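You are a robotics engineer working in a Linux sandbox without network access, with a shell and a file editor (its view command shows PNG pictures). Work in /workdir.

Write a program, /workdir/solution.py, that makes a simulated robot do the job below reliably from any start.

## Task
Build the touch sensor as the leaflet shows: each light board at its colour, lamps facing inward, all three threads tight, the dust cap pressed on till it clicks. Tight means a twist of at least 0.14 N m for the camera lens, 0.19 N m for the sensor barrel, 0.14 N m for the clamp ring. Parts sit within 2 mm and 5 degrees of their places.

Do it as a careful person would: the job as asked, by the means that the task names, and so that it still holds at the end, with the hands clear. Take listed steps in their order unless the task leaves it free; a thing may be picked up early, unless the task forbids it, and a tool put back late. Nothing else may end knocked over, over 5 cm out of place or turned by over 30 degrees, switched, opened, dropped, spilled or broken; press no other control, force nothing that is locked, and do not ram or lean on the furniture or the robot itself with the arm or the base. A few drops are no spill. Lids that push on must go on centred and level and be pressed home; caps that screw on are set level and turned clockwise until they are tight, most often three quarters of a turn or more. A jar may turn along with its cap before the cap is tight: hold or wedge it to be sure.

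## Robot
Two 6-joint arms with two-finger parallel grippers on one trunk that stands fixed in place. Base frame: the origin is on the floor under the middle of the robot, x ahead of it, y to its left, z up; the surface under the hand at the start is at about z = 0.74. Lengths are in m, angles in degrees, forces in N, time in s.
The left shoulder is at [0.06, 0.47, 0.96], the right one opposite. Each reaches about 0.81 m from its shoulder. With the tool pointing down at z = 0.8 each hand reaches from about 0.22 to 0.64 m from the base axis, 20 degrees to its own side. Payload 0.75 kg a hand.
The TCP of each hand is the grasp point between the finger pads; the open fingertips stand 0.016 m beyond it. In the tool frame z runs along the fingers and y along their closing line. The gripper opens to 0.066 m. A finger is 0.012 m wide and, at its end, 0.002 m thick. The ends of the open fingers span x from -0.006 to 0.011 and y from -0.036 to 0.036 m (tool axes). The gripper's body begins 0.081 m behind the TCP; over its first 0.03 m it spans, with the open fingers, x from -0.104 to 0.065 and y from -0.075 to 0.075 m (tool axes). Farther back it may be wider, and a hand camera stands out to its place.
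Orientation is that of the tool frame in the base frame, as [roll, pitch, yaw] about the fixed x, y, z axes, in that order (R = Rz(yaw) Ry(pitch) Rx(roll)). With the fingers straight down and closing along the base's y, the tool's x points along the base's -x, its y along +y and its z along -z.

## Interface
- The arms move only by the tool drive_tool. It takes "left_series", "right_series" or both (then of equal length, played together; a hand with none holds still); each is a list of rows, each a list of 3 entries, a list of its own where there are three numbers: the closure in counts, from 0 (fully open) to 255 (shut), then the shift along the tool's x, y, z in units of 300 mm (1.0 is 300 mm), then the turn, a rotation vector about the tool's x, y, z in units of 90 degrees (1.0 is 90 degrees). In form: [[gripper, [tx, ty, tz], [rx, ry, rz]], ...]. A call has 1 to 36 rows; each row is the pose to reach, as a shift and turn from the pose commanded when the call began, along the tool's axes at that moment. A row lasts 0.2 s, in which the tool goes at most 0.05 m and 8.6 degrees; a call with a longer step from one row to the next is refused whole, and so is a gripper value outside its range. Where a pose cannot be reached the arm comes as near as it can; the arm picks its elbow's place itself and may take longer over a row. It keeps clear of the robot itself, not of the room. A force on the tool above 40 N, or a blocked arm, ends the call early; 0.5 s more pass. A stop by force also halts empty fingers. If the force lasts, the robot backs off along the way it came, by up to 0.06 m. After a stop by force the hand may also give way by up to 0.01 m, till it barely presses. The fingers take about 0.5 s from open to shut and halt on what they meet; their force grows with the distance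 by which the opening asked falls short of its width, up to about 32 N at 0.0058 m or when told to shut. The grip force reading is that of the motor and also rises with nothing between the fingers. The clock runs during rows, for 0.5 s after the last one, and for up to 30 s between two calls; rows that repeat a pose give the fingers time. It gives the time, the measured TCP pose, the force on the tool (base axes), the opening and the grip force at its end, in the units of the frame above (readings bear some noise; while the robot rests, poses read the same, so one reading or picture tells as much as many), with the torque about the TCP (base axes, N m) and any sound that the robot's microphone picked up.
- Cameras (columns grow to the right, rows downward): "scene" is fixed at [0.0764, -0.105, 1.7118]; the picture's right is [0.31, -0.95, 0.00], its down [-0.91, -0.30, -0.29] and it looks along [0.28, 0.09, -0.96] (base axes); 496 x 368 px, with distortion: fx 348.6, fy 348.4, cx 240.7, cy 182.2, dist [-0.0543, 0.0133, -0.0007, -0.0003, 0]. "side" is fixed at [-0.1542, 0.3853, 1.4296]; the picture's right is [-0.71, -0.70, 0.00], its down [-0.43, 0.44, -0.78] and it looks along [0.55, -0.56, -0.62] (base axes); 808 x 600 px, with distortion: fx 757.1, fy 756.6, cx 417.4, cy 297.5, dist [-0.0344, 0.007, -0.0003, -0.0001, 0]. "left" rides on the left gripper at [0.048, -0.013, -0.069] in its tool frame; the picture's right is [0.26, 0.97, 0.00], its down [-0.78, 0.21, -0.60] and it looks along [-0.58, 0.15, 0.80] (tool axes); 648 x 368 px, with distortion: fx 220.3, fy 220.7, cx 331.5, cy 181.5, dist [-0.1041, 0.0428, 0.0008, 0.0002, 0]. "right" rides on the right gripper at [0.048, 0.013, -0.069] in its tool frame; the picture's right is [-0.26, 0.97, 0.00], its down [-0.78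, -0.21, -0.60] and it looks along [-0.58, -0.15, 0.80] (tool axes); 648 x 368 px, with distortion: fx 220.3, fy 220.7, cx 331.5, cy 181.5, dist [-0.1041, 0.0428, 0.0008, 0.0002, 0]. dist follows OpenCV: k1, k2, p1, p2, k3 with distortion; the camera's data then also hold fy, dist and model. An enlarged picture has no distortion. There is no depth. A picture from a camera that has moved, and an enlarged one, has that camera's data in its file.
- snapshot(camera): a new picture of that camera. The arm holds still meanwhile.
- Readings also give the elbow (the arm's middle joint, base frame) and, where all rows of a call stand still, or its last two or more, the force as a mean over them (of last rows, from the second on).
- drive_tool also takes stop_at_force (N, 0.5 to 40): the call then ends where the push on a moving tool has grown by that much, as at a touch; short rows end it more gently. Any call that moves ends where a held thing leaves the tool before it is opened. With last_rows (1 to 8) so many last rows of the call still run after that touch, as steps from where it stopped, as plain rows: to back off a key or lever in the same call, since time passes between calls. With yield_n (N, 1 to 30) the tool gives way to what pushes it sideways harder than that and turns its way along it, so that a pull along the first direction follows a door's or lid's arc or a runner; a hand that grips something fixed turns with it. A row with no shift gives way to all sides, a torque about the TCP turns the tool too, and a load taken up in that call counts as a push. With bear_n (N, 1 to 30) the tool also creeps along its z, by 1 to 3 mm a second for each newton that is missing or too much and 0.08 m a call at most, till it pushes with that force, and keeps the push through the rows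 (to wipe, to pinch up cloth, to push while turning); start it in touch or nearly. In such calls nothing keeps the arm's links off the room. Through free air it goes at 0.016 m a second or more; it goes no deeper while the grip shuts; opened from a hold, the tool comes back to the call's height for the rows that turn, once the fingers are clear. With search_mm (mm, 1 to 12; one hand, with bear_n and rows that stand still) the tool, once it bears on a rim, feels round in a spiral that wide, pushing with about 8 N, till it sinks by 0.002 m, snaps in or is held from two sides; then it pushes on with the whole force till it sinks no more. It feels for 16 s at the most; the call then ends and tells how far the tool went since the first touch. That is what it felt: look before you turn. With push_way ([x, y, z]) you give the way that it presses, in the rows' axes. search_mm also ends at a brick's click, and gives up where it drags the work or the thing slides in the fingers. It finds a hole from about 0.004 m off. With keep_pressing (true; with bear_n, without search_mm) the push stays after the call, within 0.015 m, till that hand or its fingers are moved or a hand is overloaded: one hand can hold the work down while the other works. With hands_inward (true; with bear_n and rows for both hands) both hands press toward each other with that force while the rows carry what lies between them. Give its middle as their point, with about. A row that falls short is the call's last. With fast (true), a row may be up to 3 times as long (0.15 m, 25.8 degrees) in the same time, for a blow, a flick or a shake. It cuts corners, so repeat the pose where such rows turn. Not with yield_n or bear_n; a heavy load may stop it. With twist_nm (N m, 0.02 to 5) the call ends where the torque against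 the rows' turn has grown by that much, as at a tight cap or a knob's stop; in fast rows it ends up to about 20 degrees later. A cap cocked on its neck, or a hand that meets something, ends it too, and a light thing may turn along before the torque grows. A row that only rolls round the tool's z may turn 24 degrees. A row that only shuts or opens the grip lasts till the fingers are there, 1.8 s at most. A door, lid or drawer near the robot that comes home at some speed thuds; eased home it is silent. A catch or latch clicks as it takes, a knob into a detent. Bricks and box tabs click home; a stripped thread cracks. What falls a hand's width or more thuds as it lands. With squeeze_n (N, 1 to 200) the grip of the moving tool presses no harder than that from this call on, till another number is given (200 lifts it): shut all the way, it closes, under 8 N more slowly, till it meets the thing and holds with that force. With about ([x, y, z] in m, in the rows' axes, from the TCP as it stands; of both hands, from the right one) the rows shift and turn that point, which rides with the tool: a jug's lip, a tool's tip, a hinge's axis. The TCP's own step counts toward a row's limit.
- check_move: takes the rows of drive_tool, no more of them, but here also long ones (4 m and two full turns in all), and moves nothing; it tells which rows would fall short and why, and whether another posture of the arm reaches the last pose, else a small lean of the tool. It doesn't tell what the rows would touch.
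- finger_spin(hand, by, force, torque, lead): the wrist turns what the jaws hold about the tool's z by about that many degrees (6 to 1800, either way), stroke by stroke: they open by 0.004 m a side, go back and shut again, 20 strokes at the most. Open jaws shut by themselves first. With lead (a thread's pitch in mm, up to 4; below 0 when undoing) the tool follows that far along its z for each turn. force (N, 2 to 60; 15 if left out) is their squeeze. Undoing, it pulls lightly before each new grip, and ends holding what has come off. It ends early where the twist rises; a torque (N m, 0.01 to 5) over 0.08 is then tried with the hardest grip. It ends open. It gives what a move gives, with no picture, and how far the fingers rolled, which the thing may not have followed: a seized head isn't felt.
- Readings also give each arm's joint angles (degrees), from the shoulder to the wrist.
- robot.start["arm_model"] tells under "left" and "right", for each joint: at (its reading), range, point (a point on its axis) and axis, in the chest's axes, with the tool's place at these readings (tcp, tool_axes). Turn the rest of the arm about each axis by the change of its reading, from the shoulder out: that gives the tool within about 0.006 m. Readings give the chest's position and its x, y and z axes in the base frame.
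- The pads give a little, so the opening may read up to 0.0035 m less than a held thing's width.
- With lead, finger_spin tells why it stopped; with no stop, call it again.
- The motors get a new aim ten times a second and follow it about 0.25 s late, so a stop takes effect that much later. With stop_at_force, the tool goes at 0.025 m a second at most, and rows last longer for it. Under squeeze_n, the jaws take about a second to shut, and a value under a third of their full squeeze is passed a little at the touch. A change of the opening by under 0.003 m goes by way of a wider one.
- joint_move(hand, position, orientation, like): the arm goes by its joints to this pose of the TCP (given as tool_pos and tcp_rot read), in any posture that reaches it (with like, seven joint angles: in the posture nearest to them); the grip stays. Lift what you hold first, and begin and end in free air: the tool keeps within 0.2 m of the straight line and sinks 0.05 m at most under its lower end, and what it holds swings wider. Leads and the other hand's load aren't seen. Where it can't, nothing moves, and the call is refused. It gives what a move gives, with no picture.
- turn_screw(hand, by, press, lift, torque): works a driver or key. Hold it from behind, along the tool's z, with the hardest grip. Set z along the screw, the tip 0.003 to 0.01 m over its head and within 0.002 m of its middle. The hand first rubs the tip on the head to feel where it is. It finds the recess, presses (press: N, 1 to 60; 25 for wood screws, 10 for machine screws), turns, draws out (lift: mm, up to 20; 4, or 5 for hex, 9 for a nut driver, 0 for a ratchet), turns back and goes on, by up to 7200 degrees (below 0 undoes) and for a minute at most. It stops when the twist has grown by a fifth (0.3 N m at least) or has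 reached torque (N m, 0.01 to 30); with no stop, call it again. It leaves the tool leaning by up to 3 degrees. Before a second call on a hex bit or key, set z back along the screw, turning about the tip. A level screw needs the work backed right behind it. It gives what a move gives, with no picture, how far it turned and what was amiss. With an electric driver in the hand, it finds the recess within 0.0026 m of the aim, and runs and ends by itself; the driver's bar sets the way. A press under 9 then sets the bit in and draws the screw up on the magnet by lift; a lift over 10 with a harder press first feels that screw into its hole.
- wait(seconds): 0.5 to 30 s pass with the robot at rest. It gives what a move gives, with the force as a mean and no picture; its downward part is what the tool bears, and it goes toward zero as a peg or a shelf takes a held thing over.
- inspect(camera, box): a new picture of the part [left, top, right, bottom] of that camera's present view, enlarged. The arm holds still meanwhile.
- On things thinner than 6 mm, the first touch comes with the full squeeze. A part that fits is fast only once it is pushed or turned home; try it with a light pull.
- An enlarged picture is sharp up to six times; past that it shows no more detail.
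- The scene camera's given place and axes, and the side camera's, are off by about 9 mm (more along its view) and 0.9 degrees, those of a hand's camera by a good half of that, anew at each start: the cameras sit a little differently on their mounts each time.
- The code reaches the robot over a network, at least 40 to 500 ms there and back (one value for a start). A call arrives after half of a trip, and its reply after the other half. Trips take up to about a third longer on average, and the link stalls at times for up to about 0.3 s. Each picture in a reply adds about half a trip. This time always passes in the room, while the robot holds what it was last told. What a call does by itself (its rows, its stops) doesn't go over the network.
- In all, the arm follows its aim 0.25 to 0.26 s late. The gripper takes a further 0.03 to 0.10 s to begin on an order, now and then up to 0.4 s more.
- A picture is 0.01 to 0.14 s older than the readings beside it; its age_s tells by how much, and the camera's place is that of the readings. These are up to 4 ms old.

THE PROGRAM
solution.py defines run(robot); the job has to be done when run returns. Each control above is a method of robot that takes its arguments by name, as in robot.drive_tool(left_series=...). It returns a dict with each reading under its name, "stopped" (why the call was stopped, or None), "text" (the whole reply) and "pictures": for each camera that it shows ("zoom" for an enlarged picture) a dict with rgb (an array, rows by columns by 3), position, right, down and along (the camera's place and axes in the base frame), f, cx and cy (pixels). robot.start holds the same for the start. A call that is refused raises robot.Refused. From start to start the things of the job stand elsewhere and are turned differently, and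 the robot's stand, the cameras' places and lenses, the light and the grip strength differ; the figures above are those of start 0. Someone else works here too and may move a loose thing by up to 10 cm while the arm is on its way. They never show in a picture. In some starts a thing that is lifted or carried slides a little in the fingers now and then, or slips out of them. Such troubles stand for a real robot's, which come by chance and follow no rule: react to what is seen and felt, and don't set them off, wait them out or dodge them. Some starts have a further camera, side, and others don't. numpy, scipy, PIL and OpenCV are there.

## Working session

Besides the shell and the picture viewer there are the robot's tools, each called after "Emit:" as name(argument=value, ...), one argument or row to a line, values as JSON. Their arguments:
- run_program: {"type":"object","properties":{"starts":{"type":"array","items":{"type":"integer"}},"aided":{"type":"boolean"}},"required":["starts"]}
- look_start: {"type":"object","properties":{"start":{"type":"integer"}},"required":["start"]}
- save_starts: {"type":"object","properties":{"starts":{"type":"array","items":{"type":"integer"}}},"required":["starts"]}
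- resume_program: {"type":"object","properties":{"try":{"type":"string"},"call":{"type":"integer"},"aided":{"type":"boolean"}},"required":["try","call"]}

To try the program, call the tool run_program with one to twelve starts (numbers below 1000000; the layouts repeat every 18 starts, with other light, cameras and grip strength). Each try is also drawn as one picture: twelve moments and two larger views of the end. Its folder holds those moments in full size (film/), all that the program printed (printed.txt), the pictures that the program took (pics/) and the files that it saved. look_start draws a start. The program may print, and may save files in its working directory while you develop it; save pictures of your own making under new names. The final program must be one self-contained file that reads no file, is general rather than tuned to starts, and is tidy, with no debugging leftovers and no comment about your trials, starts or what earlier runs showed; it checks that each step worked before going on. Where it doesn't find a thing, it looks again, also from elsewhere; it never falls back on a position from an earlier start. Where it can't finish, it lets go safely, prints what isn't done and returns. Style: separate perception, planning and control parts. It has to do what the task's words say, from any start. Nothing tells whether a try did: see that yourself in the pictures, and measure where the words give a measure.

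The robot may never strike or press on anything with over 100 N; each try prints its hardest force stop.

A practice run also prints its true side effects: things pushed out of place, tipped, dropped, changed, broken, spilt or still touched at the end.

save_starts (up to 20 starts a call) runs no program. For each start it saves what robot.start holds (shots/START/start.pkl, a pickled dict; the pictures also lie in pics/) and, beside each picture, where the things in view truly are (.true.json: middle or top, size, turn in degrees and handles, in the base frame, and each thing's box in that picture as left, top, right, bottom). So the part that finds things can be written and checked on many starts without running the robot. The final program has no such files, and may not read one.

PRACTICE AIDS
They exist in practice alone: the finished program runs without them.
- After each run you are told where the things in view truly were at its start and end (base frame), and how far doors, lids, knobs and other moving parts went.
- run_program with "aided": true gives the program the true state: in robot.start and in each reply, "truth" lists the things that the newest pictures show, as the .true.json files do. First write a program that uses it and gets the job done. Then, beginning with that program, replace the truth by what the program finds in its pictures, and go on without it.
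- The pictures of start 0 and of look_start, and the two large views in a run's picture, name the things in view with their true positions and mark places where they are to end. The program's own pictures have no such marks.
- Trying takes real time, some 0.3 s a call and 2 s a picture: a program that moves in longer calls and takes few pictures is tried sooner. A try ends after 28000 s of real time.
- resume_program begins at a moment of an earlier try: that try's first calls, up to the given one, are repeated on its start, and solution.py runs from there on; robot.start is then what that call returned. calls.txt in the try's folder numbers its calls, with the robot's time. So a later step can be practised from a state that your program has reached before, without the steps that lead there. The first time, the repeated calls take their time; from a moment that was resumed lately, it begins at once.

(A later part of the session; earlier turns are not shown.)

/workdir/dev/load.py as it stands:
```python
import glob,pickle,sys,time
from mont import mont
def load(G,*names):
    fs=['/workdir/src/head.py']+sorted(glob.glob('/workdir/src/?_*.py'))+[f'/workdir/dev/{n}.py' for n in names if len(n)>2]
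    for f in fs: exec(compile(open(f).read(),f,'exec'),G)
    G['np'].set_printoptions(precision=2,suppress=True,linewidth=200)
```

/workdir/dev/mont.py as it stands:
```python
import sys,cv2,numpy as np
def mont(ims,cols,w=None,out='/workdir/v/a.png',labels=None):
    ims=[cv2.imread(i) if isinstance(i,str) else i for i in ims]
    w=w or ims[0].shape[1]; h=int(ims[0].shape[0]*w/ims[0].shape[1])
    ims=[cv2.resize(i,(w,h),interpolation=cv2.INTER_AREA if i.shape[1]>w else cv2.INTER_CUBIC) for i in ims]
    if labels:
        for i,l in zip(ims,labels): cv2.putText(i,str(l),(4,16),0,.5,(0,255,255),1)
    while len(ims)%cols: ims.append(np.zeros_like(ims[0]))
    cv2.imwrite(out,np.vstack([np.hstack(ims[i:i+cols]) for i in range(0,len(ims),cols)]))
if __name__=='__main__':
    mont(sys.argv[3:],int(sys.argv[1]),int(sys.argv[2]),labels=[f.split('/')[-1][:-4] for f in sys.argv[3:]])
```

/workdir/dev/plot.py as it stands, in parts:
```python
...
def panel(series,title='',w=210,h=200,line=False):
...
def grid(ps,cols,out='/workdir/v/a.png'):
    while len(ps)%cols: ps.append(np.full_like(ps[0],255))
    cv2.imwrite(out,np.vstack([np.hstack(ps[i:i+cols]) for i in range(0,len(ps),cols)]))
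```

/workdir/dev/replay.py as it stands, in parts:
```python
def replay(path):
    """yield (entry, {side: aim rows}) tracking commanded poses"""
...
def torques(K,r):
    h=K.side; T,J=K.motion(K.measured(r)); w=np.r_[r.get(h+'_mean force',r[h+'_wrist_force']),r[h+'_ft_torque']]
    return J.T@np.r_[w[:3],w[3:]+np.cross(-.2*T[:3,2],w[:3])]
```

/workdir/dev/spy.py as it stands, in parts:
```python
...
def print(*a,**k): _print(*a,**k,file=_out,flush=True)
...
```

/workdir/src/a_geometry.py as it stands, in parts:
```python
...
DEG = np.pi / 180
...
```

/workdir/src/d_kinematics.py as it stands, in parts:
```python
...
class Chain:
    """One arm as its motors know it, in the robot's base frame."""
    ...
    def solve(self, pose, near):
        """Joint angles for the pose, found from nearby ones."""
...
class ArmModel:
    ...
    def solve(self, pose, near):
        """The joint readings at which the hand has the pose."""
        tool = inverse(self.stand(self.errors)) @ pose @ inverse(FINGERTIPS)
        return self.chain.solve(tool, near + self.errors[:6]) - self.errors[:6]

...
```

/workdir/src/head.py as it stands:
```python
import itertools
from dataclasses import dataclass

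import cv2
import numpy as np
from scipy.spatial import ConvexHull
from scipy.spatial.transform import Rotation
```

```bash
cd /workdir; for s in 2 8; do grep -v "^left base\|^right base\|fingers" runs/014_start$s/out.txt; done
```

```text
left [ -0.    -0.13  -0.35  -0.75   2.53  -1.32   6.11  -1.59  -4.08   0.1    0.23  -0.22   2.67  -5.26 -11.54  -0.3    0.17  -0.19]
 travel None [-0.2 -0.3  0.5][ 0.2 -0.1 -0.3] [-29.7 -17.3 115.7   0.8  79.3  -8.6]
right [ 0.12  0.28 -0.7  -1.51 -0.2  -0.14 -4.99  2.24 -3.13  0.11  0.03  0.23 -3.73 -1.74  6.97 -0.01 -0.15  0.26]
KEEP cal call 47
PICK module left lean 10 cost 1.4 Hold(azimuth=0, width=0.0178, low=0.011)
 travel None [-0.5 -0.8  1.2][-0.3 -0.  -0.2] [-28.5 -15.7 113.8   1.2  82.4  -7.8]
 travel None [-1.2 -1.2 -0. ][ 0.1 -0.1 -0.3] [ 32.7  55.6  50.8  10.8  69.5 -80.1]
 locate module 0.74 110 [-0.   0.4 -0.5][ 0.4 -0.2  0.5] at [ 87.  130.4  -0.5][ -0.2  -0.6 159.5]
 locate module 0.76 110 [0.  0.  0.1][ 0.   0.1 -0.1] at [ 87.  130.4  -0.3][ -0.1  -0.5 159.4]
 settle 2 [ 0.2 -0.4  0.5][0.6 0.5 0.3]
 grip 16.8 32.9 [ 0.2  0.  -0.2][ 0. -0. -0.]
 inhand module 0.69 80 [0.6 0.3 0.1][-0.3  0.6 -0.6] sd [1.  0.6 1.9][2.2 2.6 2.8] w 16.8
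 travel None [-1.1  0.2 -3.7][ 0.1  0.4 -0.1] [ 48.4  57.9  43.4   8.6  69.7 -42.4]
 inhand module 0.64 84 [ 0.6 -0.1  2.2][ 0.6  0.5 -0.5] sd [0.9 0.5 1.9][1.9 2.6 2.5] w 16.8
KEEP mod call 61
  z 27.7 [ 0.9  1.7 -0. ][ 0.  -0.2  0.1] press [0. 0. 0.] F [ 23.1 -27.1  -5.7]
  z 25.2 [ 0.6  1.  -0. ][-0.2 -0.4  0.1] press [-0.3 -0.2 -0. ] F [ 23.2 -24.6  -4.4]
  z 25.7 [ 0.7 -0.2 -0. ][-0.4 -0.6  0.1] press [-0.4 -0.4  0. ] F [ 17.8 -18.8  -4.1]
  z 25.6 [-0.6  0.6 -0. ][-0.3 -0.5  0.1] press [-0.1 -0.1 -0. ] F [ 24.9 -26.3  -4.4]
  z 25.3 [-0.2  0.5 -0. ][-0.5 -0.6  0.2] press [0. 0. 0.] F [ 22.4 -24.6  -4.4]
  z 25.4 [-0.2  0.5 -0. ][-0.5 -0.6  0.2] press [ 0.2 -0.3 -0.4] F [ 20.8 -22.2  -3.6]
  z 25.1 [-0.1  0.1 -0. ][-0.5 -0.7  0.2] press [ 0.4 -0.3 -0.1] F [ 16.7 -16.8  -2.1]
  z 25.0 [ 0.9 -0.7 -0. ][-0.8 -0.9  0.2] press [-0.4  0.5 -1.6] F [ 16.1 -18.   -1.4]
  z 23.2 [ 0.6  0.2 -0. ][-0.7 -0.9  0.3] press [-0.8  0.5 -1. ] F [ 22.7 -24.7  -4.1]
  z 20.8 [ 0.5  1.1 -0. ][-0.7 -0.9  0.4] press [-0.8 -0.7  0. ] F [-3.1  4.3 -5.5]
  z 21.6 [ 0.5  0.8 -0. ][-0.7 -0.9  0.3] press [-1.1 -1.3 -1.8] F [-2.4  4.3 -1.7]
  z 21.5 [ 0.6  0.  -0. ][-0.8 -1.1  0.3] press [-1.4 -0.9 -3.1] F [ 6.  -3.9  0.5]
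  z 20.9 [ 1.1  0.  -0. ][-0.9 -1.3  0.1] press [-0.4  0.4 -4.1] F [ 10.3 -10.6   1.8]
  z 17.9 [ 1.   0.4 -0. ][-1.  -1.3 -0.1] press [-0.6  0.8 -3.5] F [ 15.2 -16.8   3.4]
  z 17.7 [ 1.2 -0.  -0. ][-1.2 -1.4  0. ] press [-1.3  0.4 -4. ] F [ 17.5 -19.    4.5]
  z 17.6 [ 1.2 -0.2 -0. ][-1.3 -1.5  0.2] press [-1.9  0.3 -4.6] F [ 19.2 -17.7   6.3]
  z 17.5 [ 1.5 -0.2 -0. ][-1.5 -1.5  0. ] press [-1.2  1.7 -5.7] F [ 15.3 -17.8   7.1]
  z 17.6 [ 1.7 -0.2 -0. ][-1.4 -1.4  0.1] press [ 0.7 -1.9 -0.9] F [-21.8  26.    5.5]
  z 17.7 [ 1.4 -0.2 -0. ][-1.2 -1.5  0.2] press [-1.1 -0.2 -1.6] F [-0.2  2.8 -0.3]
  z 17.7 [ 1.  -0.1 -0. ][-1.2 -1.4  0.2] press [-2.4  0.6 -3. ] F [ 5.  -3.8 -1.9]
  z 17.7 [ 1.  -0.1 -0. ][-1.1 -1.4  0.2] press [-3.   0.9 -5.3] F [ 11.2 -10.1  -0.1]
  z 17.3 [ 1.3 -0.3 -0. ][-1.4 -1.5  0. ] press [-1.8  2.3 -5.8] F [ 19.  -21.4   4.3]
  z 17.3 [ 1.5 -0.3 -0. ][-1.2 -1.4  0.1] press [ 1.8 -2.5  0.1] F [-23.   27.8   6.1]
  z 17.5 [ 1.5 -0.5 -0. ][-1.2 -1.4  0.1] press [-0.1 -1.3 -1.1] F [-1.6  4.6  3.5]
  z 17.6 [ 0.8 -0.4 -0. ][-1.1 -1.3  0.2] press [-2.3  0.7 -2.7] F [ 5.6 -3.9 -1.8]
  z 17.6 [ 0.8 -0.4 -0. ][-1.1 -1.4  0.2] press [-2.6  1.3 -4.9] F [ 18.8 -17.6   1.1]
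  z 17.4 [ 1.  -0.5 -0. ][-1.2 -1.5  0.1] press [-2.1  2.4 -6. ] F [ 19.3 -21.4   3.2]
  z 17.3 [ 1.  -0.6 -0. ][-1.4 -1.6  0.2] press [-2.4  2.5 -6.2] F [ 19.8 -20.    3.8]
  z 17.4 [ 1.  -0.7 -0. ][-1.5 -1.7  0.2] press [-2.7  2.5 -6.4] F [ 20.  -20.9   4.4]
  z 17.4 [ 0.9 -0.7 -0. ][-1.5 -1.7  0.2] press [-3.1  2.9 -7.7] F [ 20.3 -20.1   5.8]
  z 17.4 [ 0.9 -0.7 -0. ][-1.7 -1.9  0.3] press [-2.9  3.  -6.9] F [ 20.  -20.6   5.4]
  z 17.4 [ 1.  -0.7 -0. ][-1.7 -2.   0.2] press [-3.1  3.5 -8. ] F [ 19.3 -19.1   5.3]
  z 17.4 [ 1.  -0.8 -0. ][-1.9 -2.1  0.3] press [-3.1  3.4 -7.3] F [ 19.  -19.9   6.4]
  z 17.3 [ 1.  -0.7 -0. ][-2.  -2.2  0.2] press [-3.3  3.9 -7.9] F [ 18.6 -19.3   7.3]
  z 17.4 [ 1.  -0.7 -0. ][-2.2 -2.3  0.2] press [-3.2  3.7 -7. ] F [ 19.2 -19.3   7.3]
  z 17.4 [ 1.  -0.7 -0. ][-2.2 -2.3  0.2] press [-3.5  4.1 -8.1] F [ 19.7 -19.1   8.3]
  z 17.7 [ 0.7 -0.2 -0. ][-2.  -2.1  0.2] press [-0.4 -0.2 -0.9] F [-16.5  19.6   4.2]
  z 17.6 [ 0.8 -0.2 -0. ][-1.8 -2.   0.1] press [-0.3 -0.3  0. ] F [-16.7  21.4   4.2]
  z 17.6 [ 0.7 -0.2 -0. ][-1.8 -1.9  0.1] press [-0.8 -0.2 -0.9] F [-16.8  21.9   2.6]
  z 17.6 [ 0.7 -0.  -0. ][-1.6 -1.9  0. ] press [-0.1 -1.2  0.2] F [-18.2  22.3   3.2]
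 inhand module 0.66 52 [ 0.2 -0.   0.2][ 0.3  1.3 -0.4] sd [2.3 2.2 3.2][5.9 3.5 4.5] w 16.8
 release at [-0.5 -0.3  2.8][   3.    -2.6 -179.9]
 opened [-0.6 -2.   2.4][   2.9   -2.8 -179.9]
 locate module 0.61 71 [ 0.5 -0.2 -0.8][0.8 0.5 1.3] at [ 0.1 -0.5 17. ][   2.2   -1.3 -178.6]
 truth module [-1.  0. 29.] [18. 40.] 180.0 0
KEEP moddone call 108
PICK lens right lean 15 cost 0.1 Hold(azimuth=0, width=0.0162, low=0.004)
 travel None [1.6 1.6 1.4][ 0.1 -0.1 -0. ] [-29.9 -16.9 115.1   0.9  79.4  -8.5]
 travel None [0.8 0.4 0.5][-0.2  0.  -0.3] [ 40.2  29.9 103.6  -7.   60.8 156.1]
 locate lens 0.83 88 [-0.2  1.4 -0.3][ 0.1 -0.5 -0. ] at [ -91.2 -244.6   -0.3][ 0.1 -0.5 -0. ]
 locate lens 0.72 88 [ 0.  -0.2 -0.1][-0.  -0.3 -0. ] at [ -91.2 -244.8   -0.4][ 0.1 -0.8 -0.1]
 settle 4 [ 0.2  0.1 -0.3][-0.5  0.3  0.2]
 grip 14.4 33.1 [ 0.4  1.  -0.2][-0.1  0.   0. ]
 inhand lens 0.62 67 [-0.3  0.5  1.2][ 0.4 -1.  -0. ] sd [0.9 0.5 1.4][ 4.5  2.2 14.8] w 14.4
 travel None [-0.3 -0.8 -1. ][-0.1  0.2  0.1] [ 47.1  53.5  50.8  10.2  64.6 -35.5]
 inhand lens 0.61 69 [0.8 0.1 1.5][-0.1  0.4  0.1] sd [1.  0.5 1.5][3.3 2.2 9.1] w 14.4
KEEP lens call 126
  z 41.4 [-1.  -0.8  0. ][-0.   0.3  0.1] press [0.2 0.2 0.1] F [21.9 24.5 -4.4]
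  z 41.0 [ 0.1  0.2 -0. ][ 0.4 -0.   0.1] press [ 0.1  0.  -0.3] F [18.7 20.6 -3.7]
  z 38.8 [ 0.1 -0.5 -0. ][ 0.4 -0.2 -0. ] press [-0.  0.  0.] F [19.5 20.7 -3.6]
  z 37.7 [-0.3 -1.2 -0. ][ 0.2 -0.1  0. ] press [-0.1  0.2  0. ] F [ 8.8  8.8 -4.8]
  z 36.8 [ 0.2 -0.9 -0. ][ 0.4 -0.4 -0. ] press [-0.2  0.2  0. ] F [19.3 18.7 -1.7]
  z 36.7 [ 0.5 -0.7 -0. ][ 0.6 -0.6 -0.2] press [-0.7  0.6  0. ] F [19.  18.8  1.4]
  z 36.8 [ 0.7 -0.3 -0. ][ 0.7 -0.7 -0.2] press [-1.2  1.  -0.5] F [17.7 16.8  2.7]
  z 36.8 [ 0.9 -0.3 -0. ][ 0.9 -0.8  0. ] press [-0.2  0.3 -0.3] F [ 9.9 11.5  1.8]
  z 36.8 [ 0.9 -0.4 -0. ][ 0.9 -0.8 -0. ] press [-0.6  0.6 -0.9] F [4.8 2.6 1.9]
  z 36.8 [ 0.9  0.2 -0. ][ 1.  -0.9 -0. ] press [-1.2  0.5 -1.4] F [16.5 15.1  4.2]
  z 36.8 [ 0.9  0.2 -0. ][ 1.  -0.9  0.1] press [-0.8 -0.3 -1.6] F [16.  16.9  3. ]
  z 36.8 [ 0.8  0.1 -0. ][ 1.1 -0.9  0.1] press [-1.3 -0.8 -1.9] F [17.7 17.5  2.1]
  z 36.8 [ 0.7  0.1 -0. ][ 1.2 -1.   0.1] press [-0.7 -0.5 -0.9] F [17.2 19.   2.6]
  z 36.9 [ 0.7  0.  -0. ][ 1.2 -1.1  0.1] press [-0.8 -0.2 -0.8] F [19.1 19.7  0.8]
  z 37.3 [ 0.6  0.1 -0. ][ 1.2 -1.1  0. ] press [-0.4  0.1 -0. ] F [-14.7 -17.3  -1.4]
  z 37.2 [ 0.7  0.1 -0. ][ 1.2 -1.1  0. ] press [-0.2 -0.  -0.2] F [11.4 11.5  1.5]
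  z 36.8 [ 0.8  0.2 -0. ][ 1.3 -1.1  0. ] press [-0.4 -0.1 -0.3] F [15.3 16.9  3.6]
  z 37.6 [ 0.7  0.2 -0. ][ 1.2 -1.1  0. ] press [0. 0. 0.] F [-17.3 -18.7   0. ]
  z 38.3 [ 0.6  0.  -0. ][ 1.1 -1.   0.1] press [-0.1  0.  -0. ] F [-14.9 -16.9  -1.5]
  z 40.2 [ 0.8  0.2 -0. ][ 1.  -1.   0.1] press [-0.1  0.1  0. ] F [-18.3 -20.5   0.3]
  z 40.2 [ 0.8  0.2 -0. ][ 1.  -0.9  0.1] press [-0.2 -0.1 -0.4] F [4.  3.6 0.6]
  z 38.6 [ 0.3 -0.1 -0. ][ 1.  -0.9  0.1] press [-0.  0.  0.] F [13.1 13.  -0.8]
  z 38.6 [ 0.4  0.1 -0. ][ 1. -1.  0.] press [-0.1 -0.  -0.3] F [6.7 6.7 1.4]
  z 39.1 [ 0.5  0.2 -0. ][ 1. -1.  0.] press [0. 0. 0.] F [-15.5 -17.7  -0.3]
  z 38.7 [ 0.4 -0.2 -0. ][ 0.9 -1.   0. ] press [0. 0. 0.] F [13.4 12.7  0. ]
  z 38.2 [-0.3  0.1 -0. ][ 0.9 -1.   0.1] press [0. 0. 0.] F [ 8.4  7.4 -1. ]
  z 38.2 [ 0.2  0.1 -0. ][ 1.  -1.1  0.1] press [-0.   0.  -0.3] F [4.5 5.6 1.1]
  z 37.1 [ 0.8  0.1 -0. ][ 1.1 -1.2  0.1] press [-0.1 -0.  -0.1] F [12.4 11.2  2.2]
  z 37.1 [ 0.8  0.1 -0. ][ 1.1 -1.2  0.1] press [-0.7 -0.1 -1. ] F [12.8 10.4  1.4]
  z 37.0 [ 0.8  0.2 -0. ][ 1.1 -1.3  0.1] press [-1.2 -0.2 -1.6] F [12.1 10.5  2.6]
  z 36.8 [ 0.9  0.1 -0. ][ 1.2 -1.3 -0. ] press [-0.8 -0.9 -1.7] F [17.1 16.   5.2]
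  z 36.9 [ 0.9  0.  -0. ][ 1.2 -1.2 -0. ] press [-0.7  0.  -0.1] F [ -8.9 -11.3  -0.2]
  z 37.1 [ 0.8  0.  -0. ][ 1.2 -1.2 -0. ] press [-0.9  0.3 -0.4] F [7.2 5.  1.9]
  z 37.0 [ 0.7  0.  -0. ][ 1.2 -1.2 -0. ] press [-1.5  0.3 -0.9] F [7.9 5.9 1.4]
  z 37.1 [ 0.7  0.1 -0. ][ 1.2 -1.2 -0.1] press [-1.5  0.7 -0.1] F [-4.6 -7.5  0.7]
  z 37.1 [ 0.7  0.1 -0. ][ 1.2 -1.2 -0.1] press [-1.6  0.9 -0.8] F [9.5 7.5 1.5]
  z 37.1 [ 0.6  0.1 -0. ][ 1.2 -1.2 -0.1] press [-2.   0.6 -0.9] F [6.3 4.2 0.8]
  z 37.1 [ 0.6  0.1 -0. ][ 1.2 -1.2 -0.1] press [-2.3  0.5 -1.8] F [9.3 7.4 1.6]
  z 37.0 [ 0.6  0.1 -0. ][ 1.2 -1.2 -0.1] press [-1.9 -0.2 -2.3] F [9.4 7.5 3.7]
  z 36.7 [ 1.   0.2 -0. ][ 1.5 -1.3  0.1] press [-0.9 -1.1 -2.3] F [14.9 15.2  6.5]
 inhand lens 0.64 69 [ 0.6  0.  -0.3][-0.   3.5  0. ] sd [1.  0.5 1.5][ 5.3  2.1 14.5] w 14.4
KEEP lenson call 168
left [ 0.19 -0.12 -0.8  -2.77  2.09 -2.16 -2.06 -5.79 -7.31  0.1   0.4  -0.56 -4.35  1.34  0.18 -0.15  0.4   0.07]
 travel None [-0.7  1.5  2.1][ 0.2 -0.4 -0.1] [-30.5 -16.8 114.9   3.   80.   -7.8]
right [ 0.28  0.2  -0.35 -3.15  0.56  3.79 -2.77  7.2  -3.85 -0.33 -0.29  0.83 -1.26  3.36 -1.24 -0.05 -0.01  0.33]
KEEP cal call 47
PICK module left lean 25 cost 1.6 Hold(azimuth=0, width=0.0178, low=0.011)
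 travel None [-1.5  0.6  0.7][-0.3 -0.2  0. ] [-30.3 -16.3 114.7   3.1  81.4 -13.1]
 travel None [-3.3  0.7 -2.2][ 0.3  0.2 -0.5] [ 54.3  49.2  66.8  27.2  49.  -61.6]
 locate module 0.81 110 [-0.   0.2 -0.8][ 0.5 -0.3  0.3] at [-148.   -56.8   -0.8][ -0.3  -0.8 165.3]
 locate module 0.69 110 [ 0.  -0.1 -0.1][ 0.1 -0.   0. ] at [-148.   -56.9   -0.9][ -0.3  -1.  165.3]
 settle 4 [-0.4  0.3 -0.1][0.2 0.1 0.2]
 grip 16.9 32.4 [-0.3 -0.3  0. ][ 0. -0.  0.]
 inhand module 0.66 80 [ 1.3 -0.4 -0.2][ 0.6  0.9 -0.5] sd [0.9 0.5 1.7][2.3 2.4 2.4] w 16.9
 travel None [-1.9  1.3 -3.2][ 0.1  0.3 -0.4] [ 40.3  56.8  48.6  24.7  57.5 -55.8]
 inhand module 0.70 82 [ 0.2  0.  -0.2][-0.2  0.2 -0.2] sd [0.8 0.4 1.6][2.  2.4 2.2] w 16.9
KEEP mod call 63
  z 26.8 [-0.3  1.1 -0. ][0.3 0.1 0.2] press [-0.1 -0.3  0.2] F [-2.9  1.7  4.6]
  z 25.7 [ 0.4  0.5 -0. ][0.6 0.4 0.1] press [0. 0. 0.] F [-22.9  18.6   2.6]
  z 27.7 [-0.2 -1.6 -0. ][0.6 0.5 0.4] press [0. 0. 0.] F [-22.9  18.3   0.9]
  z 25.0 [-1.3  0.1 -0. ][0.9 0.7 0.2] press [0.1 0.1 0. ] F [ 10.7 -10.9   0.3]
  z 25.3 [ 1.4  0.4 -0. ][0.5 0.3 0.1] press [-0.2  0.2 -0.7] F [ 4.1 -4.1  4.1]
  z 25.9 [ 0.5 -0.4 -0. ][0.6 0.5 0.4] press [-0.2  0.2  0.3] F [-22.3  19.3   2.4]
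  z 27.2 [ 0.3 -0.  -0. ][0.7 0.6 0.3] press [ 0.  0. -0.] F [-19.9  16.7   0.4]
  z 27.2 [ 0.3 -0.1 -0. ][0.7 0.6 0.3] press [-0.   0.  -0.2] F [-6.   5.3  3.6]
  z 27.0 [ 0.3 -0.1 -0. ][0.7 0.6 0.3] press [-0.   0.  -0.1] F [1.2 0.  2.8]
  z 26.3 [-0.1 -0.1 -0. ][0.8 0.7 0.3] press [ 0.1  0.  -0.1] F [11.3 -7.9  2.8]
  z 25.8 [-0.3  0.  -0. ][0.8 0.7 0.3] press [ 0.2 -0.1 -0.1] F [0.8 0.9 2.3]
  z 25.6 [-0.3  0.1 -0. ][0.8 0.7 0.2] press [ 0.1 -0.1 -0.1] F [-12.   10.5   3. ]
  z 25.2 [ 0.7 -0.5 -0. ][0.7 0.4 0.3] press [-0.1  0.  -0.1] F [ 9.  -5.9  3.1]
  z 25.0 [ 0.6 -0.5 -0. ][0.7 0.4 0.3] press [-0.5  0.2 -0.7] F [ 4.5 -2.7  2.7]
  z 25.0 [ 0.5 -0.5 -0. ][0.6 0.5 0.3] press [-0.8  0.7 -1.4] F [ 3.3 -2.8  3.3]
  z 25.0 [ 0.6 -0.5 -0. ][0.6 0.5 0.3] press [-1.1  0.9 -1.9] F [ 11.9 -10.3   2.8]
  z 25.0 [ 0.4 -0.6 -0. ][0.5 0.5 0.3] press [-1.3  1.1 -2.4] F [10.2 -9.8  3.2]
  z 24.8 [ 0.6 -0.7 -0. ][0.4 0.5 0.3] press [-1.6  1.3 -3.2] F [ 18.  -14.4   4.4]
  z 24.8 [ 0.6 -0.9 -0. ][0.2 0.3 0.3] press [-0.9  0.9 -1.8] F [ 20.  -15.9   5.1]
  z 24.8 [ 0.6 -0.9 -0. ][0.1 0.3 0.4] press [-0.6  0.9 -0.6] F [-9.4  8.7  3.1]
  z 25.0 [ 0.4 -0.5 -0. ][0.2 0.4 0.3] press [-0.7  0.9 -0.8] F [-21.7  16.1   4. ]
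  z 24.9 [ 0.5 -0.5 -0. ][0.2 0.3 0.1] press [-0.2  0.4 -0.6] F [ 5.  -6.1  4.2]
  z 24.8 [ 0.6 -0.6 -0. ][-0.   0.4  0.2] press [ 0.3  0.9 -0.8] F [ 19.7 -15.4   5.2]
  z 24.8 [ 0.8 -0.6 -0. ][-0.   0.4  0.2] press [-0.5  1.3 -1.4] F [ 14.6 -12.3   5.5]
  z 24.8 [ 0.6 -0.5 -0. ][0.1 0.4 0.3] press [-0.6  1.5 -0.9] F [-11.7  10.7   3.2]
  z 24.8 [ 0.7 -0.6 -0. ][0.  0.3 0.3] press [-0.1  0.9 -0.5] F [ 21.5 -17.1   4.8]
  z 24.8 [ 0.6 -0.5 -0. ][0.  0.3 0.3] press [-0.4  1.1 -0.7] F [ 19.4 -16.6   4.1]
  z 24.8 [ 0.4 -0.4 -0. ][0.  0.4 0.3] press [-0.2  1.1 -0.7] F [ 18.3 -15.5   3.8]
  z 24.7 [ 0.3 -0.4 -0. ][0.  0.3 0.3] press [-0.1  0.8 -0.5] F [ 20.5 -17.    5.1]
  z 24.8 [ 0.3 -0.3 -0. ][-0.   0.3  0.3] press [-0.5  1.4 -1.6] F [-7.8  7.3  4.6]
  z 24.8 [ 0.4 -0.3 -0. ][0.  0.3 0.2] press [-0.5  1.2 -1.6] F [-7.1  7.1  4.1]
  z 24.8 [ 0.3 -0.3 -0. ][0.  0.3 0.2] press [-0.5  1.3 -1.7] F [-6.6  5.4  4.4]
  z 24.8 [ 0.4 -0.1 -0. ][0.1 0.3 0.1] press [-0.2  0.8 -1.3] F [-21.4  17.6   3.6]
  z 24.8 [ 0.4 -0.2 -0. ][0.1 0.3 0.2] press [-0.   0.7 -1.3] F [-5.8  5.8  4.8]
  z 24.8 [ 0.5 -0.3 -0. ][0.1 0.2 0.2] press [-0.2  0.5 -0.7] F [12.4 -8.6  6.3]
  z 24.7 [ 0.6 -0.4 -0. ][0.1 0.2 0.3] press [ 0.2  0.3 -0.2] F [ 19.5 -14.3   5.9]
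  z 24.7 [ 0.5 -0.5 -0. ][0.  0.2 0.3] press [-0.3  0.8 -1. ] F [-2.8  3.4  3.7]
  z 24.7 [ 0.5 -0.5 -0. ][0.  0.2 0.3] press [-0.1  0.5 -0.5] F [ 13.4 -11.3   4.8]
  z 24.7 [ 0.5 -0.5 -0. ][0.  0.2 0.3] press [-0.2  0.7 -0.8] F [ 5.2 -4.3  3.4]
  z 24.7 [ 0.4 -0.3 -0. ][0.  0.2 0.3] press [-0.3  0.8 -1.1] F [ 15.1 -11.9   4.8]
 inhand module 0.67 81 [-0.  0. -0.][-0.1 -0.1 -0.1] sd [0.9 0.4 1.7][2.2 2.5 2.3] w 16.9
 release at [ 0.  -1.8 10.3][  -0.6   -0.1 -179.7]
 opened [0.5 1.1 8.8][  -0.3    0.5 -179.8]
 locate module 0.37 98 [-0.6  1.  -1.7][-0.  -0.7  0.9] at [-0.5 -0.7 23.6][   0.6   -0.1 -178.8]
 truth module [-1.  1. 31.] [17. 45.] -180.0 54
KEEP moddone call 110
PICK lens right lean 45 cost 2004.5 Hold(azimuth=0, width=0.0162, low=0.004)
 travel None [ 0.8 -1.1  0.3][-0.2 -0.4 -0.2] [-30.3 -16.6 115.1   3.4  79.8  -7.7]
 travel None [-1.2  1.5 -2.7][0.  0.3 0.4] [  15.9   61.8   52.3   34.9   98.9 -141.5]
 locate lens 0.72 88 [ 0.3 -0.8 -0.7][0.1 0.2 0. ] at [ -23.7 -229.8   -0.7][0.1 0.2 0. ]
 locate lens 0.66 88 [ 1.3 -0.9  0.8][-0.1 -0.4  0.1] at [ -22.4 -230.7    0.1][-0.  -0.1  0.1]
 settle 3 [-0.4 -0.5 -0.4][-0.2 -0.1 -0.1]
 grip 14.8 32.8 [-0.4 -0.3 -0.1][ 0.  -0.1 -0.1]
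 inhand lens 0.55 73 [2.2 0.  0. ][-0.5  0.   0.5] sd [1.  0.5 1.8][10.8  1.9 10.8] w 14.8
 travel None [-1.2 -1.4 -4.2][-0.5  0.3 -0.1] [ 45.2  42.7  83.3  16.4   9.8 -19.6]
 inhand lens 0.62 73 [ 0.  -0.   0.1][-0.2 -0.2  0.2] sd [0.9 0.5 1.7][6.6 1.8 6.8] w 14.8
KEEP lens call 126
  z 40.8 [ 0.8 -0.9 -0. ][ 0.2 -0.  -0.2] press [0.5 0.4 0.7] F [-14.  -12.7   7. ]
  z 40.8 [ 1.1 -0.4 -0. ][ 0.1 -0.1 -0.3] press [-0.2  0.3  0.1] F [-14.  -11.9   6. ]
  z 40.4 [ 1.1 -0.8 -0. ][-0.  -0.1 -0.3] press [-0.4  0.4 -0. ] F [-4.  -4.8  1.5]
  z 39.9 [ 0.8 -0.5 -0. ][ 0.2 -0.1 -0.4] press [-0.5  0.5  0. ] F [11.8  9.1  0.3]
  z 39.8 [ 0.4 -0.  -0. ][ 0.4 -0.3 -0.5] press [-0.3  0.2 -0. ] F [10.3  6.9  4.2]
  z 39.9 [ 0.1  0.5 -0. ][ 0.6 -0.5 -0.4] press [0. 0. 0.] F [9.  5.4 4.4]
  z 39.9 [-0.3  1.  -0. ][ 0.5 -0.5 -0.4] press [-0.  -0.  -0.1] F [-12.3 -12.4   8.3]
  z 39.9 [-0.8  1.5 -0. ][ 0.5 -0.4  0.1] press [ 0.4 -0.3  0. ] F [-11.4  -7.5   7.2]
  z 39.9 [-0.6  1.4 -0. ][ 0.5 -0.3  0.1] press [ 0.4 -0.5 -0.1] F [-4.  -2.   5.2]
  z 40.0 [-0.1  1.3 -0. ][ 0.7 -0.4  0.3] press [ 0.2 -0.5 -0.3] F [6.4 6.  2.9]
  z 39.7 [ 0.3  0.3 -0. ][ 0.6 -0.3  0. ] press [-0.1 -0.2 -0.2] F [-5.4 -2.   3.6]
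  z 39.8 [ 0.2  0.2 -0. ][ 0.5 -0.4  0.2] press [-0.1 -0.1 -0.1] F [-8.4 -4.2  4.5]
  z 40.0 [ 0.3  0.4 -0. ][ 0.6 -0.3  0.1] press [-0.  -0.  -0.2] F [-7.8 -3.8  7.2]
  z 39.7 [ 0.5  0.4 -0. ][ 0.8 -0.5  0.2] press [-0.  -0.  -0.1] F [9.5 7.4 2.7]
  z 39.7 [ 0.5  0.5 -0. ][ 1.  -0.6 -0.2] press [ 0.1 -0.1 -0. ] F [13.3  7.4  1.6]
  z 39.6 [ 0.3  0.3 -0. ][ 0.8 -0.6 -0.3] press [-0.1 -0.  -0.1] F [-2.2 -1.9  3.2]
  z 39.7 [ 0.1  0.3 -0. ][ 0.7 -0.7 -0.2] press [-0.1 -0.  -0.1] F [-5.1 -4.7  3.3]
  z 39.7 [-0.   0.5 -0. ][ 0.6 -0.5  0. ] press [-0.   0.1  0.1] F [-7.9 -3.2  5. ]
  z 39.8 [-0.2  0.7 -0. ][ 0.7 -0.5  0. ] press [ 0.1 -0.1 -0.1] F [9.9 7.4 2.1]
  z 39.8 [-0.1  0.6 -0. ][ 0.6 -0.5 -0.2] press [-0.  -0.  -0.2] F [-11.5  -8.8   7. ]
  z 39.8 [-0.2  0.4 -0. ][ 0.5 -0.4 -0.3] press [ 0.  -0.1 -0. ] F [-8.2 -7.8  4.4]
  z 39.6 [-0.2  0.8 -0. ][ 0.9 -0.6  0.2] press [ 0. -0. -0.] F [9.9 8.8 1.1]
  z 39.6 [ 0.1  0.3 -0. ][ 0.8 -0.6  0.2] press [ 0.1 -0.1 -0. ] F [-9.  -5.2  5.3]
  z 39.7 [ 0.   0.4 -0. ][ 0.8 -0.6  0.2] press [-0.  -0.  -0.2] F [-4.5 -4.   6.1]
  z 39.8 [ 0.2  0.4 -0. ][ 0.8 -0.6  0.2] press [-0.  -0.1 -0.3] F [-2.  -2.6  5.8]
  z 39.7 [-0.1  0.5 -0. ][ 0.8 -0.5 -0.2] press [-0.  -0.  -0.3] F [-4.3 -5.   6.7]
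  z 39.7 [-0.1  0.5 -0. ][ 0.6 -0.6 -0.1] press [ 0. -0. -0.] F [-1.4 -3.6  4.4]
  z 39.6 [-0.3  0.4 -0. ][ 0.9 -0.7  0.3] press [ 0.1 -0.1  0. ] F [12.3  9.5  0.8]
  z 39.6 [-0.5  0.1 -0. ][ 1.  -0.6  0.2] press [ 0.2  0.1 -0.1] F [-2.1  0.4  5.2]
  z 39.7 [-0.4  0.2 -0. ][ 1.  -0.6  0.3] press [ 0.2  0.  -0.3] F [-11.2  -5.2   8.5]
  z 39.8 [-0.2  0.4 -0. ][ 1.  -0.6  0.1] press [ 0.1 -0.1 -0.4] F [-3.9 -4.3  8.4]
  z 39.8 [-0.1  0.4 -0. ][ 1.  -0.7  0.2] press [ 0.  -0.1 -0.4] F [-9.5 -3.7  7.9]
  z 39.7 [ 0.5  0.4 -0. ][ 1.  -0.7  0.2] press [ 0.  -0.1 -0.1] F [-11.1  -7.8   9.8]
  z 39.6 [ 0.7  0.6 -0. ][ 1.2 -0.8  0.2] press [-0.1 -0.1 -0.2] F [6.8 5.2 4.4]
  z 39.6 [ 0.8  0.4 -0. ][ 1.2 -0.8  0.1] press [-0.1 -0.1 -0.1] F [10.1  4.5  2.5]
  z 39.5 [ 0.7  0.3 -0. ][ 1.3 -0.9  0. ] press [-0.  0.  0.] F [12.5  8.5  2.4]
  z 39.5 [ 0.5  0.5 -0. ][ 1.3 -0.9  0.2] press [-0.1 -0.1 -0.2] F [8.8 6.2 2.3]
  z 39.5 [ 0.5  0.4 -0. ][ 1.4 -1.   0.4] press [-0.1 -0.1 -0.2] F [4.3 4.6 4.1]
  z 39.4 [ 0.3  0.3 -0. ][ 1.4 -0.9 -0. ] press [ 0.1 -0.2 -0.1] F [ 0.1 -0.6  6.9]
  z 39.5 [ 0.3  0.5 -0. ][ 1.5 -1.  -0. ] press [-0.  -0.1 -0.1] F [10.4  6.3  3.2]
 inhand lens 0.64 57 [-0.2 -0.1  0.3][ 0.1 -0.3 -0.1] sd [2.4 0.9 4.1][10.7  2.1 11. ] w 14.8
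KEEP lenson call 168
```

```bash
cd /workdir; cat dev/x_sysid.py; cat > /tmp/t.py <<'E'
import sys; sys.path.insert(0,'/workdir/dev')
from load import *; load(globals(),'replay')
s0,L=replay('runs/010_start4/log.pkl')
print(len(L)); from collections import Counter; print(Counter((e['tag'],e.get('name')) for e in L))
print([ {k:v for k,v in e.items() if k!='tag'} for e in L if e['tag']!='call'][:5])
print(L[40]['r']['text'] if L[40]['tag']=='call' else L[41]['r']['text'])
E
python3 /tmp/t.py
```

```text
import sys; sys.path.insert(0,'/workdir/dev')
from load import *; load(globals(),'a_','d_')
def run(robot):
    log=[]
    try: go(robot,log)
    finally: pickle.dump(log,open('log.pkl','wb'))
def go(robot,log):
    S=('left','right'); K={h:Chain(robot.start,h) for h in S}; cmd={}; rng=np.random.default_rng(0)
    def rec(r,tag,**kw):
        q={h:K[h].measured(r) for h in S}; log.append(dict(tag=tag,q=q,t=r['t'],cmd=dict(cmd),r={k:v for k,v in r.items() if k not in('truth','text')},**kw)); return q
    def play(P,tag,**kw):
        k={}
        for h in P:
            k[h+'_series']=[]
            for M in P[h]:
                D=inverse(cmd[h])@M; k[h+'_series'].append([0,list(D[:3,3]/.3),list(rotation_vector(D[:3,:3])/(np.pi/2))])
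            cmd[h]=M
        return rec(robot.drive_tool(**k),tag)
    for h in S:
        s=1 if h=='left' else -1; az=-20*DEG*s; R=leaning(az+20*DEG,25*DEG)
        M=frame(K[h].shoulder+.54*level(az)+[0,0,.16]+.2*R[:,2],R)
        r=robot.joint_move(hand=h,position=list(M[:3,3]),orientation=list(Rotation.from_matrix(R).as_euler('xyz',degrees=True)))
        cmd[h]=M
    sg=1
    for name,step,n,hold,both in (('y.6',[0,.6,0,0,0,0],1,0,0),('y1.2',[0,1.2,0,0,0,0],1,0,0),('y2.4',[0,2.4,0,0,0,0],1,0,0),('y2.4/6',[0,2.4,0,0,0,0],6,0,0),('y2.4h',[0,2.4,0,0,0,0],1,5,0),('y1.2both',[0,1.2,0,0,0,0],1,0,1),
        ('z1.5',[0,0,-1.5,0,0,0],1,0,0),('z1.5/4',[0,0,-1.5,0,0,0],4,0,0),('r.1',[0,0,0,0,.1,0],1,0,0),('r.3',[0,0,0,0,.3,0],1,0,0),('r.3/4',[0,0,0,0,.3,0],4,0,0),('rz1',[0,0,0,0,0,1],1,0,0)):
        sg=-sg; step=np.array(step)*([MM]*3+[DEG]*3)*sg
        for i in range(18): play({h:[nudged(cmd[h],step*min(1,(k+1)/n)) for k in range(n+hold)] for h in (S if both else S[:1])},name)
215
Counter({('y1.2', None): 18, ('y2.4', None): 18, ('y2.4/6', None): 18, ('y2.4h', None): 18, ('y1.2both', None): 18, ('z1.5', None): 18, ('z1.5/4', None): 18, ('r.1', None): 18, ('r.3', None): 18, ('r.3/4', None): 18, ('rz1', None): 18, ('y.6', None): 17})
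[{'q': {'left': array([ 0.35,  0.72,  0.96, -0.17,  1.08,  0.4 ]), 'right': array([ 0.35,  0.72,  0.97,  0.17,  1.07, -0.4 ])}, 't': 5.7, 'cmd': {'left': array([[-0.91,  0.  ,  0.42,  0.65],
       [ 0.  ,  1.  ,  0.  ,  0.28],
       [-0.42,  0.  , -0.91,  0.94],
       [ 0.  ,  0.  ,  0.  ,  1.  ]]), 'right': array([[-0.69, -0.64,  0.32,  0.63],
       [-0.58,  0.77,  0.27, -0.23],
       [-0.42,  0.  , -0.91,  0.94],
       [ 0.  ,  0.  ,  0.  ,  1.  ]])}, 'r': {'stopped': None, 't': 5.7, 'left_tool_pos': [0.648, 0.2853, 0.9288], 'left_tcp_rot': [179.5, 23.6, -180.0], 'left_wrist_force': [-20.8, 6.9, -1.3], 'left_ft_torque': [0.05, 0.33, 0.09], 'left_grip_width': 0.066, 'left_gripper_force': 0.1, 'left_joint angles': [20.2, 41.4, 0.0, 55.1, -9.5, 61.7, 23.1], 'left_elbow': [0.288, 0.386, 1.146], 'right_tool_pos': [0.6286, -0.2314, 0.93], 'right_tcp_rot': [179.6, 24.0, -140.2], 'right_wrist_force': [-10.7, -3.0, 0.8], 'right_ft_torque': [-0.16, 0.26, 0.04], 'right_grip_width': 0.066, 'right_gripper_force': 0.0, 'right_joint angles': [20.1, 41.1, 0.0, 55.6, 9.5, 61.1, -22.8], 'right_elbow': [0.2872, -0.3868, 1.1469], "left joints allow a turn about the tool's z of": [190.0, -150.0], 'chest position': [-0.0001, -0.0, 0.96], 'chest axes': [[1.0, 0.0, 0.0], [0.0, 1.0, 0.0], [0.0, 0.0, 1.0]], 'pictures': {}}}, {'q': {'left': array([ 0.35,  0.72,  0.96, -0.17,  1.08,  0.4 ]), 'right': array([ 0.35,  0.72,  0.97,  0.17,  1.07, -0.4 ])}, 't': 6.8, 'cmd': {'left': array([[-0.91,  0.  ,  0.42,  0.65],
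       [ 0.  ,  1.  ,  0.  ,  0.28],
       [-0.42,  0.  , -0.91,  0.94],
       [ 0.  ,  0.  ,  0.  ,  1.  ]]), 'right': array([[-0.69, -0.64,  0.32,  0.63],
       [-0.58,  0.77,  0.27, -0.23],
       [-0.42,  0.  , -0.91,  0.94],
       [ 0.  ,  0.  ,  0.  ,  1.  ]])}, 'r': {'stopped': None, 't': 6.8, 'left_tool_pos': [0.6481, 0.2851, 0.9293], 'left_tcp_rot': [179.6, 23.7, -180.0], 'left_wrist_force': [-22.7, 9.0, -2.6], 'left_ft_torque': [-0.03, 0.1, 0.08], 'left_grip_width': 0.066, 'left_gripper_force': 0.2, 'left_joint angles': [20.2, 41.4, 0.0, 55.0, -9.5, 61.7, 23.1], 'left_elbow': [0.288, 0.386, 1.146], 'right_tool_pos': [0.6287, -0.2315, 0.9299], 'right_tcp_rot': [179.6, 24.0, -140.2], 'right_wrist_force': [-11.1, -4.1, 0.9], 'right_ft_torque': [-0.16, 0.22, 0.05], 'right_grip_width': 0.066, 'right_gripper_force': 0.1, 'right_joint angles': [20.1, 41.1, 0.0, 55.6, 9.5, 61.1, -22.8], 'right_elbow': [0.2872, -0.3868, 1.1469], "left joints allow a turn about the tool's z of": [190.0, -150.0], 'chest position': [-0.0001, -0.0, 0.96], 'chest axes': [[1.0, 0.0, 0.0], [0.0, 1.0, 0.0], [0.0, 0.0, 1.0]], 'pictures': {}}}, {'q': {'left': array([ 0.35,  0.72,  0.96, -0.17,  1.08,  0.4 ]), 'right': array([ 0.35,  0.72,  0.97,  0.17,  1.07, -0.4 ])}, 't': 7.9, 'cmd': {'left': array([[-0.91,  0.  ,  0.42,  0.65],
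       [ 0.  ,  1.  ,  0.  ,  0.28],
       [-0.42,  0.  , -0.91,  0.94],
       [ 0.  ,  0.  ,  0.  ,  1.  ]]), 'right': array([[-0.69, -0.64,  0.32,  0.63],
       [-0.58,  0.77,  0.27, -0.23],
       [-0.42,  0.  , -0.91,  0.94],
       [ 0.  ,  0.  ,  0.  ,  1.  ]])}, 'r': {'stopped': None, 't': 7.9, 'left_tool_pos': [0.6487, 0.2848, 0.9292], 'left_tcp_rot': [179.6, 23.8, 180.0], 'left_wrist_force': [-26.3, 10.5, -3.5], 'left_ft_torque': [-0.14, -0.19, -0.04], 'left_grip_width': 0.066, 'left_gripper_force': 0.1, 'left_joint angles': [20.2, 41.5, 0.0, 54.8, -9.5, 61.7, 23.1], 'left_elbow': [0.2891, 0.3861, 1.1451], 'right_tool_pos': [0.6288, -0.2315, 0.9298], 'right_tcp_rot': [179.6, 24.0, -140.2], 'right_wrist_force': [-11.1, -3.3, 1.6], 'right_ft_torque': [-0.2, 0.2, 0.02], 'right_grip_width': 0.066, 'right_gripper_force': 0.0, 'right_joint angles': [20.1, 41.1, 0.0, 55.5, 9.5, 61.1, -22.8], 'right_elbow': [0.2872, -0.3868, 1.1469], "left joints allow a turn about the tool's z of": [190.0, -150.0], 'chest position': [-0.0001, -0.0, 0.96], 'chest axes': [[1.0, 0.0, 0.0], [0.0, 1.0, 0.0], [0.0, 0.0, 1.0]], 'pictures': {}}}, {'q': {'left': array([ 0.35,  0.73,  0.96, -0.17,  1.08,  0.4 ]), 'right': array([ 0.35,  0.72,  0.97,  0.17,  1.07, -0.4 ])}, 't': 9.0, 'cmd': {'left': array([[-0.91,  0.  ,  0.42,  0.65],
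       [ 0.  ,  1.  ,  0.  ,  0.28],
       [-0.42,  0.  , -0.91,  0.94],
       [ 0.  ,  0.  ,  0.  ,  1.  ]]), 'right': array([[-0.69, -0.64,  0.32,  0.63],
       [-0.58,  0.77,  0.27, -0.23],
       [-0.42,  0.  , -0.91,  0.94],
       [ 0.  ,  0.  ,  0.  ,  1.  ]])}, 'r': {'stopped': None, 't': 9.0, 'left_tool_pos': [0.6489, 0.2847, 0.9294], 'left_tcp_rot': [179.6, 23.8, 180.0], 'left_wrist_force': [-25.1, 8.7, -2.7], 'left_ft_torque': [-0.14, -0.21, -0.03], 'left_grip_width': 0.066, 'left_gripper_force': 0.0, 'left_joint angles': [20.2, 41.6, 0.0, 54.7, -9.5, 61.7, 23.1], 'left_elbow': [0.2891, 0.3861, 1.1451], 'right_tool_pos': [0.6289, -0.2315, 0.9297], 'right_tcp_rot': [179.6, 24.0, -140.2], 'right_wrist_force': [-9.8, -2.9, 1.0], 'right_ft_torque': [-0.15, 0.2, 0.04], 'right_grip_width': 0.066, 'right_gripper_force': 0.0, 'right_joint angles': [20.1, 41.1, 0.0, 55.5, 9.5, 61.1, -22.8], 'right_elbow': [0.2872, -0.3868, 1.1469], "left joints allow a turn about the tool's z of": [190.0, -150.0], 'chest position': [-0.0001, -0.0, 0.96], 'chest axes': [[1.0, 0.0, 0.0], [0.0, 1.0, 0.0], [0.0, 0.0, 1.0]], 'pictures': {}}}, {'q': {'left': array([ 0.35,  0.73,  0.95, -0.17,  1.08,  0.4 ]), 'right': array([ 0.35,  0.72,  0.97,  0.17,  1.07, -0.4 ])}, 't': 10.2, 'cmd': {'left': array([[-0.91,  0.  ,  0.42,  0.65],
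       [ 0.  ,  1.  ,  0.  ,  0.28],
       [-0.42,  0.  , -0.91,  0.94],
       [ 0.  ,  0.  ,  0.  ,  1.  ]]), 'right': array([[-0.69, -0.64,  0.32,  0.63],
       [-0.58,  0.77,  0.27, -0.23],
       [-0.42,  0.  , -0.91,  0.94],
       [ 0.  ,  0.  ,  0.  ,  1.  ]])}, 'r': {'stopped': None, 't': 10.2, 'left_tool_pos': [0.649, 0.2845, 0.9289], 'left_tcp_rot': [179.5, 23.8, 179.9], 'left_wrist_force': [-23.4, 9.4, -2.8], 'left_ft_torque': [-0.13, -0.03, -0.04], 'left_grip_width': 0.066, 'left_gripper_force': 0.1, 'left_joint angles': [20.2, 41.7, 0.0, 54.7, -9.6, 61.8, 23.1], 'left_elbow': [0.2891, 0.3861, 1.1451], 'right_tool_pos': [0.629, -0.2315, 0.9296], 'right_tcp_rot': [179.6, 24.0, -140.2], 'right_wrist_force': [-9.1, -2.9, 1.4], 'right_ft_torque': [-0.14, 0.19, -0.04], 'right_grip_width': 0.066, 'right_gripper_force': 0.1, 'right_joint angles': [20.1, 41.1, 0.0, 55.5, 9.5, 61.1, -22.8], 'right_elbow': [0.2872, -0.3868, 1.1469], "left joints allow a turn about the tool's z of": [190.0, -150.0], 'chest position': [-0.0001, -0.0, 0.96], 'chest axes': [[1.0, 0.0, 0.0], [0.0, 1.0, 0.0], [0.0, 0.0, 1.0]], 'pictures': {}}}]Traceback (most recent call last):
  File "/tmp/t.py", line 6, in <module>
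    print(L[40]['r']['text'] if L[40]['tag']=='call' else L[41]['r']['text'])
                                                          ~~~~~~~~~~^^^^^^^^
KeyError: 'text'
```

```bash
cd /workdir; cat > /tmp/t.py <<'E'
import sys; sys.path.insert(0,'/workdir/dev')
from load import *; load(globals(),'replay'); from plot import *
L=pickle.load(open('runs/010_start4/log.pkl','rb')); s=pickle.load(open('shots/4/start.pkl','rb')); K=Chain(s,'left')
ps=[]
for name in ('y1.2','y2.4h','z1.5','r.1','r.3','rz1'):
    E=[e for e in L if e['tag']==name]; q=np.array([e['q']['left'] for e in E]); o=np.array([K.solve(e['cmd']['left'],e['q']['left']) for e in E]); tq=np.array([torques(K,e['r']) for e in E]); k=np.array([3,2.4,3,.75,1.6,1e9])
    n=np.arange(len(E))
    for j in range(6):
        b=o[0,j]; ps.append(panel([np.c_[n,(o[:,j]-b)/DEG],np.c_[n,(q[:,j]-b)/DEG]]+([np.c_[n,(q[:,j]-b)/DEG-tq[:,j]/k[j]]] if j<5 else []),f'{name} j{j}',line=True))
grid(ps,6)
E
python3 /tmp/t.py
```

```text
(no output)
```

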